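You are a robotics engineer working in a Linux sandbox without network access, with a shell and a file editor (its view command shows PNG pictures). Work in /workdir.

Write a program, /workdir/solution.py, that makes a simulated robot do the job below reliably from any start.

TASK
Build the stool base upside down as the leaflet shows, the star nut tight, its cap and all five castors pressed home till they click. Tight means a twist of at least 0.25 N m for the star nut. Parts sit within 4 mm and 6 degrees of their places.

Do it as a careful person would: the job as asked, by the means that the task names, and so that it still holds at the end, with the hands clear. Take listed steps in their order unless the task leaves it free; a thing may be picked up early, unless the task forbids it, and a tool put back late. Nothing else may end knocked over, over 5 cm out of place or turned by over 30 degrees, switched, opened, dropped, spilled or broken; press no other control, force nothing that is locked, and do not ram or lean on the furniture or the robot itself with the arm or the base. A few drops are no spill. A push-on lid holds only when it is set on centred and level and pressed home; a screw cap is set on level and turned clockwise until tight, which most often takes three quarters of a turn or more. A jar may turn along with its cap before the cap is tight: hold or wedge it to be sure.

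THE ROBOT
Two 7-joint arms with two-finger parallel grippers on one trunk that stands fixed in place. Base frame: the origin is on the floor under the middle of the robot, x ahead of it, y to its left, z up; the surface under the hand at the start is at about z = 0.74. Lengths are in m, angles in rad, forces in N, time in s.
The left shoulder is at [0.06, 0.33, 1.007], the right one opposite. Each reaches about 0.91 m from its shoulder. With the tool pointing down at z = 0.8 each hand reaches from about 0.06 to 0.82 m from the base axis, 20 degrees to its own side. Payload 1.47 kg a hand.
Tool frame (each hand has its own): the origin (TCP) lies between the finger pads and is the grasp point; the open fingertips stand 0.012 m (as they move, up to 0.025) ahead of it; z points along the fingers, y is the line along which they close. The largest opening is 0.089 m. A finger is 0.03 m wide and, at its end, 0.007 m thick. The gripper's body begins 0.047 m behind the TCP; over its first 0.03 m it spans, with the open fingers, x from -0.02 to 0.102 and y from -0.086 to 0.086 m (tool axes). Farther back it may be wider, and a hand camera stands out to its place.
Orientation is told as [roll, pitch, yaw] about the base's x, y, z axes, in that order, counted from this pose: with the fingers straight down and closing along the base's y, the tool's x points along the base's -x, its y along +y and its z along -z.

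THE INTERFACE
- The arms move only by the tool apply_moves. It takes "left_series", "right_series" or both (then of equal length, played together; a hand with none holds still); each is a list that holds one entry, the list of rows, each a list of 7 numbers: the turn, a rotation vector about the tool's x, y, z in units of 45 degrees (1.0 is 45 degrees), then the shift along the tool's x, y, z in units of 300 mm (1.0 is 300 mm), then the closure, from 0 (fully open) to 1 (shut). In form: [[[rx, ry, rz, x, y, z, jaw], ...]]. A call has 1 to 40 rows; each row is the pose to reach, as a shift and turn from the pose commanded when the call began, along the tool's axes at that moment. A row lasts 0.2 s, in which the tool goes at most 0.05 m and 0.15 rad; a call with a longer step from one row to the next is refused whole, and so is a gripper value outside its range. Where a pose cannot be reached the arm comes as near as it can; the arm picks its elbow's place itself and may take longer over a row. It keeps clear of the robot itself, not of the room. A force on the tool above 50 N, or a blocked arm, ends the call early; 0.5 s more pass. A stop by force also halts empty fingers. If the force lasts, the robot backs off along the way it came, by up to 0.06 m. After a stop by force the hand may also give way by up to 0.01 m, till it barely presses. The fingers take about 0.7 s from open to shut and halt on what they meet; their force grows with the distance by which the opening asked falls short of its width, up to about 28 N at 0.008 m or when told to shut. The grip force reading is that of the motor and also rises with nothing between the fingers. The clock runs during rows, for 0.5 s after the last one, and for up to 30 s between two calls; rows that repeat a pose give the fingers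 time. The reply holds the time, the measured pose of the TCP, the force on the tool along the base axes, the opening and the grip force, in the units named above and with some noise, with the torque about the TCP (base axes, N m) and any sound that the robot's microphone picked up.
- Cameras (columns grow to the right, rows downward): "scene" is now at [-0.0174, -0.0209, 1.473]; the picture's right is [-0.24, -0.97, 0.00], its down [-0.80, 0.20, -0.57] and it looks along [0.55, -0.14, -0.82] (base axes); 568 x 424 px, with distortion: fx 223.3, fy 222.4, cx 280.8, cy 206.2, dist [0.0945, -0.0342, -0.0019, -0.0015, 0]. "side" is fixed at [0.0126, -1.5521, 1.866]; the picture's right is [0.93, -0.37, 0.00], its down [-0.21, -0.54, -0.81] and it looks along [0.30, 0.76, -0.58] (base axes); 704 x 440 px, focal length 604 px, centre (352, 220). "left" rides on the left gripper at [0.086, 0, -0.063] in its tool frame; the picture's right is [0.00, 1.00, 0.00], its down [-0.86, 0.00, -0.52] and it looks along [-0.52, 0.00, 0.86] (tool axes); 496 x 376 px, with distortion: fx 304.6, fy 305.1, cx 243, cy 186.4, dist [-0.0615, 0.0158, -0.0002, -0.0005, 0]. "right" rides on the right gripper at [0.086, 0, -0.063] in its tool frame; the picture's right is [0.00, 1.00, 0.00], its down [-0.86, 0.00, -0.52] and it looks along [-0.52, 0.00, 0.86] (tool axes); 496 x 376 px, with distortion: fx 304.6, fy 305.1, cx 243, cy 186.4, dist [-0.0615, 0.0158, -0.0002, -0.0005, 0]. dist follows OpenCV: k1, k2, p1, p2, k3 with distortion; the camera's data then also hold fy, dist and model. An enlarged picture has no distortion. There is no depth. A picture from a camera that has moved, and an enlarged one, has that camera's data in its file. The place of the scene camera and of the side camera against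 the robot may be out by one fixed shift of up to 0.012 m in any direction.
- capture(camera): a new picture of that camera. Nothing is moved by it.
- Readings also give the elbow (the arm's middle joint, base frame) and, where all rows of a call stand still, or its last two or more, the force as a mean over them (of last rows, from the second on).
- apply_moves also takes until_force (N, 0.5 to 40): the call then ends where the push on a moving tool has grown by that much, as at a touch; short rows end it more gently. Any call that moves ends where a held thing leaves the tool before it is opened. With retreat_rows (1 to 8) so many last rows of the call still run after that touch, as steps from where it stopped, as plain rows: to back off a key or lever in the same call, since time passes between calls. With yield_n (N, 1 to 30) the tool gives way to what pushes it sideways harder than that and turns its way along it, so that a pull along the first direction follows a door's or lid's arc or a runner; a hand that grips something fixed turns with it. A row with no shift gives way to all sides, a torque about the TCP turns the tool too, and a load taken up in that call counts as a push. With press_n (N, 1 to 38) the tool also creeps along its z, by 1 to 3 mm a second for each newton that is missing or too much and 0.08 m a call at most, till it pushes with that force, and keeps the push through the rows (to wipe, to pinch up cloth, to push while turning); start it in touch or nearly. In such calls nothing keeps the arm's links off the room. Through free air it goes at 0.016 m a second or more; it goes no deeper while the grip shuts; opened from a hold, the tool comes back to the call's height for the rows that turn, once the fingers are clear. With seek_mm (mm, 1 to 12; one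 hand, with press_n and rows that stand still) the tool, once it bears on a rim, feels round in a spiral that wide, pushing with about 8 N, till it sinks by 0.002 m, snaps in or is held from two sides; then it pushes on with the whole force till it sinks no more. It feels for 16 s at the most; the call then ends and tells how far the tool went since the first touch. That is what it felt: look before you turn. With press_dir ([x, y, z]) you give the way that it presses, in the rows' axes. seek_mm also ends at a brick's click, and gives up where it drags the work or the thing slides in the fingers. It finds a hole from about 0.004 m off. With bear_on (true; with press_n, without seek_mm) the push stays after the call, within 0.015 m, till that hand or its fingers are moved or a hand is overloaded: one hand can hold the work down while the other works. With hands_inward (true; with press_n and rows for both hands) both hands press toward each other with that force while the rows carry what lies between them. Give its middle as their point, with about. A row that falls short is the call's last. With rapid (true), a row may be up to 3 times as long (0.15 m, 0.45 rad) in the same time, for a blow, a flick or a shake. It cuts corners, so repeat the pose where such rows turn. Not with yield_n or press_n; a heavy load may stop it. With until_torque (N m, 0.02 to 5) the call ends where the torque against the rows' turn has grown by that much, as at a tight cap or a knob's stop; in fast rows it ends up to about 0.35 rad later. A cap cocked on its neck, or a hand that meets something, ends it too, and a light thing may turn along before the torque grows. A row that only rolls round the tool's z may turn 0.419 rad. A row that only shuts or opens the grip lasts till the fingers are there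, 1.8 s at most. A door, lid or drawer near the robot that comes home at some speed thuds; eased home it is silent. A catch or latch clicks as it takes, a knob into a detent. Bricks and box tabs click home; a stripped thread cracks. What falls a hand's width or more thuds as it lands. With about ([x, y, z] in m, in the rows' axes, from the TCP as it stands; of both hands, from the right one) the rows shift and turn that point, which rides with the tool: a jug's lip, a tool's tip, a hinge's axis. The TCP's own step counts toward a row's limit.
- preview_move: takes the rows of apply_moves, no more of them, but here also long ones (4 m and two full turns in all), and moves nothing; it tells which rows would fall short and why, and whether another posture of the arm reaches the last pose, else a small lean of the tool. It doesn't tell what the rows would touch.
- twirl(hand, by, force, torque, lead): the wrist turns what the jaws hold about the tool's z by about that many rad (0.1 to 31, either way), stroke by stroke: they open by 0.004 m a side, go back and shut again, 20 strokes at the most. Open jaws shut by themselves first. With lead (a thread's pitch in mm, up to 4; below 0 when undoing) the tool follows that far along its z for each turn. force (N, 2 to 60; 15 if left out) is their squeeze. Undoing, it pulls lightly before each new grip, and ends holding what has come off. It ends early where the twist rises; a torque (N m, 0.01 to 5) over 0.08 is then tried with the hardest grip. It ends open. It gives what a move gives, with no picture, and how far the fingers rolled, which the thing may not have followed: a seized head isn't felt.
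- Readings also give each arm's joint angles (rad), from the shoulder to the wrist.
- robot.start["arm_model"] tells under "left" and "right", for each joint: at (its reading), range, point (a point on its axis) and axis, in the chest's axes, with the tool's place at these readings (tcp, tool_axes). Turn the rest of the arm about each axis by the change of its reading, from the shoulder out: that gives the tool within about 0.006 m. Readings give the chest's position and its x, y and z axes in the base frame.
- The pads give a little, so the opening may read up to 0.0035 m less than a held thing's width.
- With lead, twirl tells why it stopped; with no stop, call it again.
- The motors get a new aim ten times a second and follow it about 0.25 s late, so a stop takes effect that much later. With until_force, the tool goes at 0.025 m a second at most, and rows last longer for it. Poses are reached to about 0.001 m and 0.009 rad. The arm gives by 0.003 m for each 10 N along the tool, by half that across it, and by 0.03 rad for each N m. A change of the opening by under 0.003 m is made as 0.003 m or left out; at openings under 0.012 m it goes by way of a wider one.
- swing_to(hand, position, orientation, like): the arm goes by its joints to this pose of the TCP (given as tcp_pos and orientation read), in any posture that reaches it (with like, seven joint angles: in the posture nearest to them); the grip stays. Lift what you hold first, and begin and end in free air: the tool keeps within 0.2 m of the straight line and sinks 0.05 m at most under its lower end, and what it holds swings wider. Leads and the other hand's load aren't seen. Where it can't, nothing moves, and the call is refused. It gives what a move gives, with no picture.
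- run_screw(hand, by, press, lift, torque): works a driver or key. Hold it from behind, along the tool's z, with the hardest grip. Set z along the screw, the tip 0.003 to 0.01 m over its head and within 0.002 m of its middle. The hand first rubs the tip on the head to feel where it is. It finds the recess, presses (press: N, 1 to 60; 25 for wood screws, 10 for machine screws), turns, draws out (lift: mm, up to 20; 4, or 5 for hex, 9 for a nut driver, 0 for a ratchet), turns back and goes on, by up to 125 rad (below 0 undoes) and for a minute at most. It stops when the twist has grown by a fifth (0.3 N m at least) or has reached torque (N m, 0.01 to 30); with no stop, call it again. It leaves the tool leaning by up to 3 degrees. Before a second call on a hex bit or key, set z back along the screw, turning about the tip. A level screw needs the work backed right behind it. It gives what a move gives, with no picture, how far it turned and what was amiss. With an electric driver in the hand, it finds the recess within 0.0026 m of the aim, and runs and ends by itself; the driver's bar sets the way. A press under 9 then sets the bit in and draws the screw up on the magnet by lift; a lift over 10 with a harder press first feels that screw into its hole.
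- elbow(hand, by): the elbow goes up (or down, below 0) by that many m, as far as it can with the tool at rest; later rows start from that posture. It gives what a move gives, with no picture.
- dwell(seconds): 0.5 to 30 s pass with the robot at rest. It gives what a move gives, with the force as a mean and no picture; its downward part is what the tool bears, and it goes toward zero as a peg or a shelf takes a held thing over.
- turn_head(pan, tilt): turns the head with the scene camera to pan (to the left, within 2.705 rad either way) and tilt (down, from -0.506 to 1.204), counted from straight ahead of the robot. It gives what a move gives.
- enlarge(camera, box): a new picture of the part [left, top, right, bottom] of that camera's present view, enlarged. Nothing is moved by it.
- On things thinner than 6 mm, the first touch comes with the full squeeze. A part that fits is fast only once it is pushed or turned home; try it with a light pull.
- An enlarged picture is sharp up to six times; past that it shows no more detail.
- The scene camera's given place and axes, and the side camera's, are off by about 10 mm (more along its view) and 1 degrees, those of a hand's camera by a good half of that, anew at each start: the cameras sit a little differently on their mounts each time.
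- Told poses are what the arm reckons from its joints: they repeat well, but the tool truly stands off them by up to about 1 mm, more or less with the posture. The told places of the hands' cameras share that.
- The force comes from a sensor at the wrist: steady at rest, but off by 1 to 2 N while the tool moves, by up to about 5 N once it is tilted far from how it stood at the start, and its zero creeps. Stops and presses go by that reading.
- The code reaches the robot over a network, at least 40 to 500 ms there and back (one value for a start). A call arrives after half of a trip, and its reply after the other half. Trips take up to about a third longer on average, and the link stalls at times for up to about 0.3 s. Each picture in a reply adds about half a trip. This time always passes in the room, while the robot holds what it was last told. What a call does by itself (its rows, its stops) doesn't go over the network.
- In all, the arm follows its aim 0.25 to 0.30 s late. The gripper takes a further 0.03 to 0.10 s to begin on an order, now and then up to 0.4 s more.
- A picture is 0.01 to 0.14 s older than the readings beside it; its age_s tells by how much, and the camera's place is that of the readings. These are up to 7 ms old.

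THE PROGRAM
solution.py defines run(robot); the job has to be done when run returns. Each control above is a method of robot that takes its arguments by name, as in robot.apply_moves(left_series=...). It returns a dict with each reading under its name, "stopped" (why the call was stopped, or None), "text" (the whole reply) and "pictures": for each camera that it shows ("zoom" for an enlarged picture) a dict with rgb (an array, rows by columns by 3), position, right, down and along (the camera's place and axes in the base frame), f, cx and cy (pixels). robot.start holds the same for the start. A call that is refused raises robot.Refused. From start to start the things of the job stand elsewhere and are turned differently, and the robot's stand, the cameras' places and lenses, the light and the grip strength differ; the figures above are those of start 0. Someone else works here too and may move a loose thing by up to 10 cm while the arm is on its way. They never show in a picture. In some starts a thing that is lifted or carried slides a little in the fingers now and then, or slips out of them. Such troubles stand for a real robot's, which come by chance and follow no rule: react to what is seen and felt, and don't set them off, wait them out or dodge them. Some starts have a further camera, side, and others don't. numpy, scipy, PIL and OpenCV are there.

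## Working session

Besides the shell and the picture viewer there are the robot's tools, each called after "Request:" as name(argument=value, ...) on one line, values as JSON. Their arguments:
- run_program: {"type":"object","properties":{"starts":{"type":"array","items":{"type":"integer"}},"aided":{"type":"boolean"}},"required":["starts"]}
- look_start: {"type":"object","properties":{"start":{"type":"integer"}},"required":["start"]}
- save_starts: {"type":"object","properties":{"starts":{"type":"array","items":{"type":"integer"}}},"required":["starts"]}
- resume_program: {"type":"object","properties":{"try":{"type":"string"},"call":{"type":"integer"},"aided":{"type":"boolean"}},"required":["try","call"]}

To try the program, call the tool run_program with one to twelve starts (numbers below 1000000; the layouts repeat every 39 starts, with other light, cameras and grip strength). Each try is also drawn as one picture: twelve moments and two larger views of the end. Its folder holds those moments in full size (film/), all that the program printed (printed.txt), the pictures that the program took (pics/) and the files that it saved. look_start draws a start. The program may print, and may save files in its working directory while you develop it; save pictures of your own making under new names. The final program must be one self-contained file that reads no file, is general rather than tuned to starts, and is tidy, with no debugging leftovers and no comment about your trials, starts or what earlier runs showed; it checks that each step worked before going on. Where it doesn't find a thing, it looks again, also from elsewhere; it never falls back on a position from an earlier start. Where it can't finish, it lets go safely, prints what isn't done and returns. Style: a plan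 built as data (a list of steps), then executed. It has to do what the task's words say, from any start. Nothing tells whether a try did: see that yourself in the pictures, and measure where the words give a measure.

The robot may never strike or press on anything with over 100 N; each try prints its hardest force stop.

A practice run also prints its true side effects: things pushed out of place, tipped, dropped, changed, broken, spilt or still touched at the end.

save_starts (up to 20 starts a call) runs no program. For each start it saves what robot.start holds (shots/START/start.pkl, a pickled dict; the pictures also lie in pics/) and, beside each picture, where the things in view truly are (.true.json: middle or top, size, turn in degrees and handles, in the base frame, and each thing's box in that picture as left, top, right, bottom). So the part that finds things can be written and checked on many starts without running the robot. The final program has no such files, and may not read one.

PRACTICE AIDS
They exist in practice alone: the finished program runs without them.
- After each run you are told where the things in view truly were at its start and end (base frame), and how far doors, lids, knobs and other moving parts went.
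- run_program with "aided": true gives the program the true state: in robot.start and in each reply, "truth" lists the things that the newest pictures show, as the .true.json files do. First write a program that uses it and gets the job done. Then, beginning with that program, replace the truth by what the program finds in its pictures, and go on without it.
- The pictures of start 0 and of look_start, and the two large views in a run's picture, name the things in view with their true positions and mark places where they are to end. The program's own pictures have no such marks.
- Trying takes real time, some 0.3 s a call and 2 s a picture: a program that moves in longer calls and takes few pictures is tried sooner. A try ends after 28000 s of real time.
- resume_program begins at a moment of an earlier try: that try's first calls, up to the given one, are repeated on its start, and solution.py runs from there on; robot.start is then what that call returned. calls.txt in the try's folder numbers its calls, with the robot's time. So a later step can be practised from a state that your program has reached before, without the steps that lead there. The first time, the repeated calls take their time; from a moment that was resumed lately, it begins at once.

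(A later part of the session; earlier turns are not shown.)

```bash
cd /workdir; ls; ls dev dev/src; wc dev/src/*.py; cut -c1-220 runs/008_start8/log.txt | head -150
```

```text
dev
pics
runs
shots
solution.py
start0
dev:
base0.py
build.py
dv.py
exp1.py
exp2.py
exp3.py
exp_lib.py
m.png
m1.png
m2.png
meas.py
meas1.pkl
meas2.py
mont.py
rect.py
src
t.log
t.py
truth.py

dev/src:
10_head.py
15_debug.py
20_shapes.py
30_vision.py
35_bench.py
40_arms.py
45_hands.py
50_plan.py
60_job.py
  113   390  2934 dev/src/10_head.py
   39   200  1875 dev/src/15_debug.py
  180  1191  8731 dev/src/20_shapes.py
  197  1398 10676 dev/src/30_vision.py
  276  1635 13342 dev/src/35_bench.py
   67   430  3659 dev/src/40_arms.py
  190  1134  9714 dev/src/45_hands.py
  226  1561 11325 dev/src/50_plan.py
  216  1187 11088 dev/src/60_job.py
 1504  9126 73344 total
    #1 t=3.4 r swing  [0.2799, -0.5606, 1.0601] F [0.5, 0.0, 0.2] M [-0.01, 0.09, -0.01] gap 0.0888 0  
    #2 t=4.7 r apply  [0.28, -0.5593, 1.0601] F [0.4, -0.1, 0.1] M [0.0, 0.06, -0.01] gap 0.0888 0  
    #3 t=6.0 l apply  [0.4237, 0.1858, 1.0774] F [0.2, -0.4, -0.1] M [0.06, 0.03, 0.0] gap 0.0888 0.1  
    #4 t=11.2 l swing  [0.38, 0.1201, 1.0616] F [0.2, -0.1, 0.1] M [0.02, 0.02, 0.01] gap 0.0888 0.1  
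    #5 t=12.5 l apply  [0.3801, 0.12, 1.0616] F [0.1, 0.0, -0.1] M [0.01, 0.0, 0.0] gap 0.0888 0.1  
    #6 look l [ 1.1  0.4  0.6 -2.5 -1.2 -0.2]
    #7 t=15.2 l swing  [0.6604, 0.1201, 1.0616] F [0.0, 0.1, 0.0] M [-0.02, -0.02, -0.01] gap 0.0888 0  
    #8 t=16.6 l apply  [0.6599, 0.1198, 1.0617] F [0.0, -0.1, 0.0] M [0.01, -0.02, 0.02] gap 0.0888 0.2  
    #9 look l [1.1 0.5 0.5 0.8 2.9 2.2]
    #10 t=19.9 l swing  [0.6603, 0.3992, 1.061] F [0.2, 0.2, 0.0] M [-0.02, 0.01, -0.02] gap 0.0888 0  
    #11 t=22.0 l apply  [0.6594, 0.4012, 1.0624] F [0.1, 0.1, 0.0] M [-0.01, 0.0, 0.0] gap 0.0888 0  
    #12 look l [ 1.1  0.7  0.5  1.6  0.  -0.3]
    #13 t=24.8 l swing  [0.3797, 0.3999, 1.0615] F [0.1, 0.1, 0.1] M [-0.02, 0.01, -0.02] gap 0.0888 0.1  
    #14 t=26.2 l apply  [0.3798, 0.4003, 1.0616] F [0.1, 0.0, 0.0] M [-0.01, 0.0, -0.02] gap 0.0888 0  
    #15 look l [ 0.7 -0.1  0.4 -2.4  0.3  1.2]
    #16 t=28.5 l swing  [0.2798, 0.5604, 1.0599] F [0.2, 0.1, -0.1] M [-0.01, 0.02, 0.0] gap 0.0888 0  
    #17 t=29.8 l apply  [0.2798, 0.5597, 1.0602] F [0.1, 0.3, -0.1] M [-0.03, -0.01, -0.02] gap 0.0888 0  
    #18 t=31.1 r apply  [0.28, -0.5594, 1.0601] F [0.6, -0.2, -0.3] M [0.01, 0.08, 0.0] gap 0.0888 0  
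    #19 t=32.6 r swing  [0.3802, -0.4802, 1.0615] F [0.9, 0.0, -0.2] M [-0.02, 0.11, -0.01] gap 0.0888 0.1  
    #20 t=33.9 r apply  [0.3801, -0.4802, 1.0615] F [0.6, 0.1, -0.1] M [-0.04, 0.07, -0.01] gap 0.0888 0  
    #21 look r [ 0.2 -0.6  0.2  1.9 -0.1 -2.2]
    #22 t=36.7 r swing  [0.66, -0.4796, 1.0617] F [0.4, 0.1, 0.0] M [-0.04, 0.06, 0.0] gap 0.0888 0  
    #23 t=38.0 r apply  [0.6601, -0.4799, 1.0614] F [0.7, 0.1, -0.3] M [-0.05, 0.07, -0.02] gap 0.0888 0.1  
    #24 look r [ 0.4  0.2  0.5 -1.3  4.   1.7]
    #25 t=41.4 r swing  [0.6605, -0.1806, 1.0614] F [0.3, -0.3, -0.3] M [0.02, 0.03, 0.01] gap 0.0888 0  
    #26 t=42.8 r apply  [0.6591, -0.1807, 1.0615] F [0.8, -0.2, -0.1] M [0.0, 0.1, 0.01] gap 0.0888 0.1  
    #27 look r [-0.4 -0.2 -0.3 -1.3  5.6  0.8]
    #28 t=46.3 r swing  [0.3799, -0.1801, 1.0616] F [0.7, -0.2, 0.0] M [0.01, 0.1, 0.01] gap 0.0888 0.1  
    #29 t=47.6 r apply  [0.3799, -0.1802, 1.0615] F [0.7, -0.2, 0.1] M [0.0, 0.1, 0.01] gap 0.0888 0.1  
    #30 look r [ 0.3 -0.3  0.4  1.9  0.8  2.4]
found hub [0.5601 0.0157 0.7886] 2.79 0
found hub [ 0.6917 -0.4095  0.7686] 0.99 0
found hub [0.3584 0.698  0.7827] 0.91 0
    #31 t=52.8 r swing  [0.5252, -0.0049, 0.9002] F [1.0, -0.3, -0.2] M [0.02, 0.12, 0.05] gap 0.0888 0  
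    #32 t=54.1 r apply  [0.5243, -0.0045, 0.9005] F [0.8, 0.1, -0.1] M [-0.03, 0.1, 0.01] gap 0.0888 0  
    #33 look r [ 0.3 -1.1  0.   4.8  9.9 -4. ]
    #34 t=57.8 r swing  [0.5397, 0.0511, 0.9005] F [0.9, -0.3, 0.1] M [0.04, 0.13, -0.04] gap 0.0888 0.1  
    #35 t=59.1 r apply  [0.5394, 0.0509, 0.9002] F [0.9, -0.4, -0.2] M [0.03, 0.12, -0.04] gap 0.0888 0.1  
    #36 look r [-0.3 -0.3 -0.1  1.4  1.3 -0.1]
    #37 t=65.2 r swing  [0.5811, -0.0192, 0.9007] F [0.9, -0.4, -0.2] M [0.07, 0.11, 0.04] gap 0.0888 0.1  
    #38 t=66.5 r apply  [0.5797, -0.0198, 0.9001] F [0.7, 0.0, -0.2] M [0.02, 0.09, 0.04] gap 0.0888 0  
    #39 look r [ 0.1 -0.4  0.6 -5.2 -1.8 -0.6]
    #40 t=73.2 r swing  [0.5343, -0.029, 0.8954] F [0.4, -0.2, 0.0] M [0.02, 0.06, 0.01] gap 0.0888 0.1  
    #41 t=74.5 r apply  [0.5335, -0.0302, 0.8954] F [0.8, -0.2, -0.2] M [0.03, 0.12, 0.02] gap 0.0888 0.1  
    #42 look r [ 0.6  0.3  0.2 -4.9 -5.2 -5.1]
    #43 t=77.9 r swing  [0.605, -0.0098, 0.8955] F [0.2, -0.2, -0.2] M [0.05, 0.03, 0.0] gap 0.0888 0  
    #44 t=79.2 r apply  [0.6054, -0.0112, 0.8958] F [0.5, 0.0, -0.3] M [0.01, 0.08, 0.01] gap 0.0888 0.1  
    #45 look r [ 0.4  0.1 -0.2 -2.3  1.8 -4.6]
calibration right [ 5.3 -0.1 12.  -1.6 -0.6 -1.6] [0.5585 0.0138 0.7398] [0.1 0.4 0.1 0.2 0.2 0.3] [0.33 0.78 0.82 0.82 0.83 0.87 0.9 ]
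    #46 t=83.9 r swing  [0.2796, -0.56, 1.0598] F [0.5, -0.1, -0.3] M [0.0, 0.07, 0.01] gap 0.0888 0.1  
    #47 t=85.2 r apply  [0.28, -0.5598, 1.0599] F [0.3, -0.1, -0.1] M [0.0, 0.04, 0.0] gap 0.0888 0  
    #48 t=88.0 l swing  [0.5213, 0.0324, 0.8897] F [0.2, 0.3, 0.3] M [-0.02, 0.03, -0.03] gap 0.0888 0.1  
    #49 t=89.3 l apply  [0.5209, 0.0328, 0.8895] F [0.2, 0.2, -0.1] M [-0.03, 0.02, -0.02] gap 0.0888 0.1  
    #50 look l [ 0.7 -0.2  0.4  4.1 -3.1  1.9]
    #51 t=93.4 l swing  [0.5769, 0.0474, 0.8894] F [0.1, 0.3, 0.0] M [-0.05, 0.01, -0.02] gap 0.0888 0.1  
    #52 t=94.7 l apply  [0.577, 0.0476, 0.8892] F [0.5, 0.3, 0.0] M [-0.03, 0.06, -0.05] gap 0.0888 0  
    #53 look l [-0.2 -0.9  0.2 -2.5  0.6  3.7]
    #54 t=100.9 l swing  [0.5363, -0.023, 0.8898] F [0.1, 0.3, 0.0] M [-0.04, -0.01, -0.02] gap 0.0888 0.1  
    #55 t=102.2 l apply  [0.5352, -0.0226, 0.8896] F [0.1, 0.2, -0.2] M [-0.01, -0.01, -0.01] gap 0.0888 0.1  
    #56 look l [ 0.2  0.3 -0.   1.  -6.6  2.6]
    #57 t=108.8 l swing  [0.5042, 0.0121, 0.8849] F [0.5, 0.2, 0.0] M [-0.03, 0.07, -0.02] gap 0.0888 0.1  
    #58 t=110.1 l apply  [0.5043, 0.0121, 0.8848] F [0.3, 0.2, 0.1] M [-0.03, 0.05, -0.01] gap 0.0888 0.1  
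    #59 look l [-0.7 -0.5 -0.1 -1.2  1.5  1.1]
    #60 t=113.4 l swing  [0.5567, -0.0398, 0.8849] F [0.1, 0.4, 0.1] M [-0.06, 0.0, -0.01] gap 0.0888 0.1  
    #61 t=114.7 l apply  [0.5566, -0.0397, 0.8849] F [0.2, 0.5, -0.2] M [-0.07, 0.02, -0.01] gap 0.0888 0.1  
    #62 look l [ 0.6 -0.9 -0.2 -1.   2.7  0.2]
calibration left [ 4.7  1.9 11.3 -2.4  0.  -0.3] [0.559  0.0125 0.7397] [0.3 0.2 0.1 0.3 0.1 0.5 0.3] [0.75 0.88 0.79 0.79 0.78 0.88 0.88]
found plate [ 0.6852 -0.4125  0.7463] 1.37 0
found plate [ 0.7349 -0.1199  0.7462] 0.35 180
found plate [0.5836 0.4409 0.7462] 0.32 180
found leg [0.6886 0.1684 0.7587] 1.45 0
found leg [0.5107 0.1616 0.7587] 1.27 0
found leg [0.3925 0.3835 0.7587] 1.26 0
found leg [0.4722 0.4209 0.7588] 1.2 0
found leg [0.5871 0.4773 0.7588] 1.14 0
found leg [ 0.8623 -0.5459  0.7587] 0.4 180
found leg [ 0.7515 -0.0519  0.7587] 0.34 180
found castor [ 0.4889 -0.4482  0.7635] 1.15 90
found castor [ 0.4059 -0.0978  0.7634] 1.13 90
found castor [0.7318 0.0041 0.7634] 1.05 90
found castor [ 0.7126 -0.1275  0.7633] 1.03 90
found castor [ 0.7636 -0.0961  0.7634] 0.94 90
found castor [0.8915 0.6531 0.7633] 0.55 90
found castor [0.3442 0.6485 0.7633] 0.54 90
found nut [0.6666 0.3335 0.7467] 1.13 0
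found washer [0.7559 0.3706 0.759 ] 1.43 0
found washer [0.7573 0.1241 0.7407] 0.36 0
found cap [0.7586 0.1309 0.7458] 1.39 0
found block [ 0.5    -0.278   0.7537] 0.92 0
found peg board [0.75   0.434  0.7437] 0.89 0
site 0.54 0.05 0 2.857 stay 4.216
way [('leg', array([0.6886, 0.1684, 0.7587])), ('leg', array([0.5107, 0.1616, 0.7587]))]
real 151.7
pick hub left cost 0.02384 lean 0 0 open 0.024 [0.     0.     0.0704]
    #63 t=134.1 l swing  [0.5591, 0.0118, 0.8802] F [0.0, 0.2, 0.1] M [-0.04, 0.0, -0.01] gap 0.0888 0.1  
    #64 t=135.3 l apply  [0.5588, 0.0131, 0.8798] F [0.1, 0.3, -0.1] M [-0.04, 0.02, -0.01] gap 0.0888 0  
    #65 look l [ 1.1 -0.   0.1  3.6 -3.7 -5.5]
hover [ 0.01  0.17 -0.36  0.01 -0.12 -0.2 ] 0.8813
    #66 t=137.7 l apply  [0.5588, 0.013, 0.8801] F [0.0, 0.1, 0.1] M [-0.02, 0.01, -0.01] gap 0.0235 0.1  
    #67 t=139.0 l apply  [0.5573, 0.0124, 0.8449] F [0.3, 0.1, 0.3] M [-0.02, 0.05, 0.0] gap 0.0235 0.1  
    #68 t=141.9 l apply {'until_force': 6} [0.5592, 0.013, 0.8094] F [0.3, 0.2, 0.2] M [-0.03, 0.04, 0.0] gap 0.0235 0.2  
    #69 t=143.6 l apply  [0.5592, 0.013, 0.8094] F [0.3, 0.6, 0.3] M [-0.05, 0.05, 0.02] gap 0.0092 27.9  
    #70 t=145.5 l apply  [0.5595, 0.0127, 0.8395] F [0.0, 0.3, -5.6] M [-0.05, 0.0, -0.02] gap 0.0092 27.5  
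    #71 look l [1.5 0.7 0.6 2.8 2.4 3.5]
load [-1.27 -0.35 -0.7  -5.49 -1.72 -3.61] 0.8569
    #72 t=147.9 l dwell {'seconds': 1} [0.5594, 0.0127, 0.8393] F [0.0, 0.1, -5.3] M [-0.02, -0.01, -0.02] gap 0.0092 27.9  
    #73 t=149.8 l apply  [0.5596, 0.0129, 0.915] F [0.5, 0.2, -5.4] M [-0.03, 0.05, 0.0] gap 0.0092 27.5  
    #74 t=151.3 l swing  [0.5603, 0.0033, 0.9144] F [0.1, 0.4, -5.2] M [-0.06, 0.02, -0.01] gap 0.0092 28.1  
    #75 t=153.0 l apply  [0.5603, 0.0027, 0.8393] F [0.3, 0.1, -5.5] M [-0.02, 0.04, -0.01] gap 0.0092 27.7  
    #76 look l [0.5 1.2 0.2 2.9 6.2 1.4]
load [ 0.18 -0.04 -0.08 -1.7  -2.98  1.66] 0.8877
    #77 t=155.3 l apply  [0.558, 0.0034, 0.8151] F [0.1, 0.3, -5.1] M [-0.04, 0.01, 0.0] gap 0.0092 28.2  
    #78 t=158.3 l apply {'until_force': 3} [0.5605, 0.003, 0.8095] F [0.2, 0.2, -5.0] M [-0.08, -0.03, 0.0] gap 0.0092 28.2 stopped in row 11 (left hand): the force on the tool changed by as much as was asked; the comman
    #79 t=159.8 l apply  [0.5606, 0.003, 0.8096] F [0.2, 0.3, 0.2] M [-0.05, 0.02, -0.01] gap 0.0188 0  
    #80 t=161.5 l apply  [0.5609, 0.003, 0.8594] F [0.5, 0.3, 0.1] M [-0.06, 0.08, -0.01] gap 0.0188 0.1  
    #81 t=163.4 l apply  [0.5609, 0.003, 0.8591] F [0.1, 0.2, 0.2] M [-0.03, 0.02, -0.01] gap 0.0888 0.1  
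    #82 t=165.6 l swing  [0.5373, -0.0341, 0.8863] F [0.1, 0.2, 0.2] M [-0.05, 0.01, -0.01] gap 0.0888 0.1  
    #83 t=166.9 l apply  [0.5367, -0.0358, 0.886] F [0.2, 0.0, 0.2] M [-0.01, 0.02, 0.0] gap 0.0888 0  
    #84 look l [-0.6  1.3 -0.1 -2.4  3.8 -2.8]
    #85 t=169.6 l swing  [0.5823, 0.0436, 0.882] F [0.5, 0.2, 0.2] M [-0.02, 0.08, -0.02] gap 0.0888 0  
    #86 t=170.9 l apply  [0.582, 0.044, 0.8823] F [0.6, 0.1, 0.2] M [-0.02, 0.09, -0.04] gap 0.0888 0.1  
    #87 look l [ 0.6  0.7 -0.  -3.1 -1.4  1.7]
examine hub [0.5591 0.0002 0.7777] 0 0.8232 free 0.8327 [-0.  -0.2 -0.1 -5.2 -0.1  0.6]
leg 0.1334 217.7
leg 0.1348 219
leg 0.2144 220.2
leg 0.1925 221.5
leg 0.193 222.8
pick leg left cost 0.1334 lean 0.002729 0.001767 open 0.04394 [-0.015   0.      0.0397]
    #88 t=180.3 l swing  [0.6916, 0.1844, 0.8563] F [0.3, 0.3, 0.1] M [-0.04, 0.04, -0.02] gap 0.0888 0  
    #89 t=181.6 l apply  [0.6907, 0.1818, 0.8504] F [0.1, 0.2, 0.1] M [-0.03, 0.01, 0.0] gap 0.0888 0  
    #90 look l [ 0.1  0.7  0.2 -0.7  1.2  0.1]
hover [-0.3  -0.43  0.22  0.01 -0.07  0.22] 0.8582
    #91 t=183.9 l apply  [0.6907, 0.1816, 0.8503] F [0.1, 0.3, -0.1] M [-0.05, 0.0, 0.0] gap 0.0437 0.1  
    #92 t=185.2 l apply  [0.6892, 0.184, 0.8147] F [0.1, 0.1, 0.4] M [-0.03, 0.01, -0.01] gap 0.0437 0  
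    #93 t=188.1 l apply {'until_force': 6} [0.6905, 0.1836, 0.7793] F [0.3, 0.0, 0.2] M [-0.01, 0.04, -0.01] gap 0.0437 0  
    #94 t=189.6 l apply  [0.6906, 0.1837, 0.7796] F [0.3, 0.1, 0.4] M [-0.02, 0.07, -0.02] gap 0.03 27.9  
    #95 t=191.5 l apply  [0.6905, 0.1835, 0.8095] F [0.4, 0.0, -1.0] M [0.0, 0.05, 0.0] gap 0.03 28.1  
    #96 look l [-0.5  0.9  0.2 -2.2 -1.6  0.3]
load [ 0.03 -0.3  -0.27 -0.02  1.2   5.58] 0.871
    #97 t=193.8 l apply  [0.6915, 0.1833, 0.885] F [0.3, 0.1, -0.9] M [-0.03, 0.05, -0.02] gap 0.03 28.3  
    #98 t=198.8 l swing  [0.6258, 0.0845, 0.884] F [0.1, 0.2, -1.4] M [-0.03, 0.03, -0.02] gap 0.03 27.9  
    #99 t=200.3 l apply  [0.6256, 0.0843, 0.8297] F [0.4, 0.1, -1.4] M [-0.04, 0.07, -0.01] gap 0.03 28.1  
    #100 look l [ 0.1 -0.8 -0.3  1.  -0.8  0.3]
load [-0.01  0.06 -0.08  0.28  0.8  -1.3 ] 0.8596
assembly [-0.82 -0.08  0.23 -0.   -0.11  4.64] 0.8796
line up [ 1.18 -0.05 12.14] [-0.08  0.01 -0.21]
    #101 t=202.6 l apply  [0.6244, 0.0843, 0.8177] F [0.3, 0.1, -1.0] M [-0.04, 0.05, -0.01] gap 0.03 27.4  
    #102 look l [ 0.2 -0.1  0.1  1.2  0.1 -4.8]
load [ 0.   -0.03 -0.06 -0.41 -0.52  0.57] 0.865
```

```bash
cd /workdir/dev; cat src/10_head.py src/15_debug.py src/20_shapes.py
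```

```text
"""Builds the stool base upside down: legs, clamp plate, washer, star nut, cap, castors.

The hand cameras survey the bench and are calibrated on the hub.  Every part is located by fitting the
edges of its model to pictures, on the bench and again in the fingers.  The job is a list of steps
(PLAN); each step is checked before the next one begins.  Lengths are in metres unless marked as mm.
"""
import itertools
from dataclasses import dataclass, field
from functools import cached_property, lru_cache

import cv2
import numpy as np
from scipy.optimize import least_squares
from scipy.spatial import ConvexHull
from scipy.spatial.transform import Rotation

MM = 0.001
DEG = np.pi / 180
HANDS = ("left", "right")
X, Y, Z = np.eye(3)


class Trouble(Exception):
    """A step did not work as planned."""


# ---------------------------------------------------------------------------------------------- poses

def turn(axis, angle=1.0):
    """The pose that turns about an axis through the origin."""
    pose = np.eye(4)
    pose[:3, :3] = cv2.Rodrigues(np.asarray(axis, float) * angle)[0]
    return pose


def shift(x=0.0, y=0.0, z=0.0):
    pose = np.eye(4)
    pose[:3, 3] = x, y, z
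    return pose


def frame(origin, x, y, z):
    pose = np.eye(4)
    pose[:3] = np.column_stack([x, y, z, origin])
    return pose


def inv(pose):
    return np.linalg.inv(pose)


def carry(pose, points):
    """The points as moved by a pose."""
    return np.asarray(points) @ pose[:3, :3].T + pose[:3, 3]


def length(vectors):
    return np.linalg.norm(vectors, axis=-1)


def unit(vectors):
    return vectors / (length(vectors)[..., None] + 1e-12)


def rotvec(pose):
    return Rotation.from_matrix(pose[..., :3, :3]).as_rotvec()


def heading(vector):
    return np.arctan2(vector[1], vector[0])


def wrap(angle, period=2 * np.pi):
    return (angle + period / 2) % period - period / 2


def tilt_of(pose):
    """The angle between a pose's z and straight up."""
    return np.arccos(np.clip(pose[2, 2], -1, 1))


def lifted(pose, height):
    return shift(z=height) @ pose


def apart(a, b):
    return length(a[:3, 3] - b[:3, 3])


def swing(source, target):
    """The shortest turn that takes one direction to another."""
    axis = np.cross(source, target)
    if length(axis) < 1e-9:
        axis = np.cross(source, [0.36, 0.48, 0.8])
    return turn(unit(axis), np.arccos(np.clip(np.dot(source, target), -1, 1)))


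def turned_at(pose, rotation, point):
    """The pose after a turn about a point, both given in the base frame."""
    return shift(*point) @ rotation @ shift(*-np.asarray(point)) @ pose


def nudged(pose, step):
    """The pose after a small shift and turn along its own axes."""
    return pose @ shift(*step[:3]) @ turn(step[3:])


def difference(a, b):
    """The shift and turn, along the axes of pose a, that lead to pose b."""
    step = inv(a) @ b
    return np.concatenate([step[:3, 3], rotvec(step)])


import pickle, os, time
DBG = {"n": 0, "log": None, "t0": time.time(), "save": False}


def debug(*words):
    with np.printoptions(precision=4, suppress=True, linewidth=200):
        text = " ".join(f"{w:.4g}" if isinstance(w, (float, np.floating)) else str(w) for w in words)
    if DBG["log"]:
        DBG["log"].write(text + "\n"); DBG["log"].flush()
    elif not DBG.get("quiet"):
        print(text)


def debug_call(arm, control, arguments, reply):
    DBG["n"] += 1
    h = arm.name
    extra = [l for l in reply["text"].split("\n") if not l.startswith(("t:", "left_", "right_", "chest", "head", "left joints", "right joints"))]
    opts = {k: v for k, v in arguments.items() if not k.endswith("series") and k not in ("position", "orientation", "like", "hand")}
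    debug(f"    #{DBG['n']} t={reply['t']} {h[0]} {control[:5]}", opts or "", reply[h + "_tcp_pos"], "F", reply[h + "_wrist_force"], "M", reply[h + "_wrist_torque"],
          "gap", reply[h + "_finger_gap"], reply[h + "_grip_force"], reply["stopped"] or "", extra or "")


def debug_look(arm, view, reply):
    DBG["n"] += 1
    view.number = DBG["n"]
    debug(f"    #{DBG['n']} look {arm.name[0]}", (difference(arm.pose, view.tool) * 1000).round(1))
    DBG["truth"] = reply.get("truth")
    if DBG["save"]:
        p = dict(reply["pictures"]["zoom"]); p["rgb"] = cv2.imencode(".png", p["rgb"])[1]
        pickle.dump(dict(picture=p, hand=arm.name, gap=arm.gap, error=arm.lens.error, hue=arm.lens.bench_hue, truth=reply.get("truth")), open(f"v{DBG['n']:04d}.pkl", "wb"))


def debug_fit(tag, views, bodies, others=()):
    if DBG["save"]:
        names = {k.shape: n for n, k in KINDS.items()}
        for view in views:
            pickle.dump(dict(view=view.number, bodies=[(names[s], p) for s, p in bodies], others=[(names[s], p) for s, p in others]), open(f"f{view.number:04d}_{tag}.pkl", "wb"))


# --------------------------------------------------------------------------------------------- shapes

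class Shape:
    """A body given in mm: convex solids, sharp edges (polylines) and round barrels (start, end, radius)."""

    def __init__(self, solids, lines=(), barrels=(), spacing=2.0):
        self.solids = [np.asarray(solid, float) * MM for solid in solids]
        planes = [np.unique(ConvexHull(solid).equations.round(6), axis=0) for solid in self.solids]
        self.planes = np.vstack(planes)
        self.first_plane = np.cumsum([0] + [len(p) for p in planes[:-1]])
        self.corners = np.vstack(self.solids)
        self.middle = (self.corners.min(0) + self.corners.max(0)) / 2
        self.radius = length(self.corners - self.middle).max()
        edges = [self.sample(line, spacing) for line in lines] + [np.zeros((0, 6))]
        rounds = [np.insert(self.sample([a, b], spacing), 6, r * MM, 1) for a, b, r in barrels]
        self.edges, self.barrels = np.vstack(edges), np.vstack(rounds + [np.zeros((0, 7))])

    @staticmethod
    def sample(line, spacing):
        """Points along a polyline, each with the line's direction."""
        line = np.asarray(line, float)
        rows = []
        for a, b in zip(line[:-1], line[1:]):
            count = max(1, int(length(b - a) / spacing - 0.5))
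            rows += [np.concatenate([(a + (b - a) * k / (count + 1)) * MM, unit(b - a)]) for k in range(1, count + 1)]
        return np.array(rows)

    def outline(self, eye):
        """Edge points and directions, with the sides of the barrels as they are seen from the eye."""
        centres, axes, radii = self.barrels[:, :3], self.barrels[:, 3:6], self.barrels[:, 6:]
        toward = np.cross(axes, np.cross(eye - centres, axes))
        lean = np.minimum(radii / (length(toward)[:, None] + 1e-9), 1)
        near = centres + radii * lean * unit(toward)
        side = radii * np.sqrt(1 - lean ** 2) * unit(np.cross(axes, toward))
        return np.vstack([self.edges[:, :3], near + side, near - side]), np.vstack([self.edges[:, 3:], axes, axes])

    def entry(self, origins, directions, shrink=0.0):
        """How far each ray goes before it enters the body (infinite where it misses)."""
        depth = origins @ self.planes[:, :3].T + self.planes[:, 3] + shrink
        rate = directions @ self.planes[:, :3].T + 1e-9
        meet = -depth / rate
        enter = np.maximum.reduceat(np.where(rate < 0, meet, -np.inf), self.first_plane, 1)
        leave = np.minimum.reduceat(np.where(rate > 0, meet, np.inf), self.first_plane, 1)
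        return np.where((enter < leave) & (leave > 0), enter, np.inf).min(1)

    def skin(self, spacing):
        """Points spread over the surface."""
        points = []
        for solid in self.solids:
            for a, b, c in solid[ConvexHull(solid).simplices]:
                n = int(max(length(b - a), length(c - a), length(c - b)) / spacing) + 1
                points += [a + (b - a) * i / n + (c - a) * j / n for i in range(n + 1) for j in range(n + 1 - i)]
        points = np.array(points)
        points = points[np.argsort(-length(points - self.middle))]
        return points[np.unique(np.round(points / spacing), axis=0, return_index=True)[1]]


def box(xs, ys, zs):
    return list(itertools.product(xs, ys, zs))


def at_height(points, z):
    return [(x, y, z) for x, y in points]


def prism(points, low, high):
    return at_height(points, low) + at_height(points, high)


def circle(radius, z, x=0.0, start=0, stop=360):
    angles = np.linspace(start, stop, max(5, int(radius ** 0.6 * (stop - start) / 60))) * DEG
    radius /= np.cos((angles[1] - angles[0]) / 2)
    return [(x + radius * np.cos(a), radius * np.sin(a), z) for a in angles]


def drum(radius, low, high, x=0.0):
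    angles = np.arange(0, 360, 18) * DEG
    return prism([(x + radius * np.cos(a), radius * np.sin(a)) for a in angles], low, high)


def mirrored(points):
    """Half an outline (y > 0), continued by its mirror image."""
    return list(points) + [(p[0], -p[1], *p[2:]) for p in points[::-1]]


def both_sides(lines):
    return list(lines) + [np.multiply(line, [1, -1, 1]) for line in lines]


def fivefold(lines):
    return [carry(turn(Z, 72 * DEG * k), line) for k in range(5) for line in lines]


def hub_shape():
    """Stands on its origin; a slot opens along x."""
    tip = (61 * np.cos(36 * DEG), 61 * np.sin(36 * DEG))
    root = (30.6, 30.6 * np.tan(36 * DEG))
    slot = [(56, 7.5), (41.5, 7.5), (41.5, 14.45), (30.6, 14.45)]
    rim = [(56, 7.5), (56, 20), tip]
    solids = fivefold(both_sides([prism([(30.6, 14.45), (56, 14.45), (56, 20), tip, root], 0, 38),
                                  box((41.5, 56), (7.5, 14.45), (0, 38))]) + [box((30, 56), (-15, 15), (0, 6))])
    solids += [np.vstack(fivefold([prism([root], 0, 38)])), drum(4.8, 38, 76)]
    lines = fivefold([at_height(mirrored(slot), 38)] + both_sides([at_height(rim, 38), prism(rim[:1], 6, 38)]))
    return Shape(solids, lines, spacing=2.5)


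def leg_shape():
    """Lies on its origin, the tenon toward -x and the socket toward +x."""
    tenon = [(-63.4, 7.05), (-79, 7.05), (-79, 14), (-89, 14)]
    flank = [(-63.4, 16, 37), (64, 12, 24.7)]
    belly = [(-63.4, 16, 4), (-63.4, 13, 0), (64, 12, 4), (64, 9, 0)]
    solids = [box((-89, -79), (-14, 14), (7, 38)), box((-79, -63), (-7, 7), (7, 38)),
              mirrored(flank + belly), drum(13.9, 0, 30, 75)]
    lines = [at_height(mirrored(tenon), 38), at_height(mirrored(tenon), 7.4), circle(9, 30, 75), circle(6.35, 30, 75),
             circle(13.9, 30, 75, -125, 125)]
    lines += both_sides([[(-63.4, 7, 37)] + flank, prism(tenon[2:3], 7.4, 38), prism(tenon[3:], 7.4, 38),
                         [flank[0], belly[0], belly[2]]])
    return Shape(solids, lines, [((75, 0, 6), (75, 0, 30), 13.9)], spacing=2.5)


def plate_shape():
    lines = [circle(54, 2.8), circle(19.8, 12.8), circle(5.5, 12.8), circle(19.8, 3)]
    return Shape([drum(54, 0, 3), drum(20, 3, 13)], lines, [((0, 0, 3), (0, 0, 13), 19.9)])


def washer_shape():
    return Shape([drum(15, 0, 2)], [circle(15, 1.8), circle(15, 0.2), circle(5.55, 2), circle(5.55, 0)])


def nut_shape():
    """Stands on its collar; a lobe points along x."""
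    lobes = fivefold([circle(7.5, 13.6, 14, -75, 75), circle(7.5, 4.4, 14, -75, 75)])
    lines = lobes + [circle(7.3, 14), circle(4.6, 14), circle(12, 0.2), circle(4.6, 0)]
    barrels = [(*ends, 7.5) for ends in fivefold([prism([(14, 0)], 4, 14)])]
    return Shape(fivefold([drum(7.5, 4, 14, 14)]) + [drum(16, 4, 14), drum(12, 0, 4)], lines, barrels)


def cap_shape():
    """Stands on its open end."""
    lines = [circle(8.6, 11.5), circle(9, 0.1), circle(5, 0)]
    return Shape([drum(9, 0, 10) + drum(8, 11, 12)], lines, [((0, 0, 0), (0, 0, 11), 9)], spacing=1.5)


def castor_shape():
    """The origin is the middle of the wheels, which turn about y; the stem points down."""
    def on_axle(points):
        return carry(turn(X, 90 * DEG), points)

    solids = [on_axle(drum(25, -20, 20) + drum(20, -23.6, 23.6)), drum(9.3, -30, -5, 17), drum(5, -53, -30, 17)]
    lines = both_sides([on_axle(circle(19.6, 23.5)), on_axle(circle(24.8, 21.3, 0, 30, 215)),
                        on_axle(circle(24.6, 10, 0, 30, 215))])
    lines += [circle(8, -31, 17), circle(3.4, -53, 17)]
    barrels = [((17, 0, -32), (17, 0, -51), 5), ((17, 0, -20), (17, 0, -30), 9.4)]
    barrels += [(*ends, 25) for ends in both_sides([[(0, 10, 0), (0, 21, 0)]])]
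    return Shape(solids, lines, barrels)


def finger_reach(gap):
    """How far the fingertips stand ahead of the grasp point at an opening."""
    return np.sqrt(0.055 ** 2 - (gap / 2 - 0.009) ** 2) - 0.030


def finger_solids(gap):
    """The two fingers in the tool's frame, in mm."""
    y, z = gap / 2 / MM, finger_reach(gap) / MM
    return both_sides([box((-15, 15), (y, y + 6.5), (z - 41, z)), box((-9, 9), (y + 6, y + 14), (z - 41, z - 7)),
                       box((-14, 14), (y, y + 15), (z - 53, z - 39)) + box((-14, 14), (14, y + 33), (z - 70, z - 64))
                       + box((-8, 8), (14, y + 42), (z - 85, z - 72))])


HAND_SOLIDS = [box((-25, 25), (-49, 49), (-47,)) + box((-38, 38), (-48, 48), (-190,)),
               box((-53, -25), (-18, 18), (-122, -78)), box((72, 106), (-14, 14), (-99, -62)),
               box((75,), (-6, 6), (-95, -82)) + box((35,), (-6, 6), (-125, -110))]
HUB, LEG, PLATE, WASHER = hub_shape(), leg_shape(), plate_shape(), washer_shape()
NUT, CAP, CASTOR = nut_shape(), cap_shape(), castor_shape()
BLOCK = Shape([box((-105, 105), (-80, 80), (0, 28))])
PEG_BOARD = Shape([box((-95, 95), (-28, 28), (0, 8))])
LEAFLET = Shape([box((-5, 193), (-210, 210), (0,)) + box((160, 193), (-210, 210), (268,))])
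```

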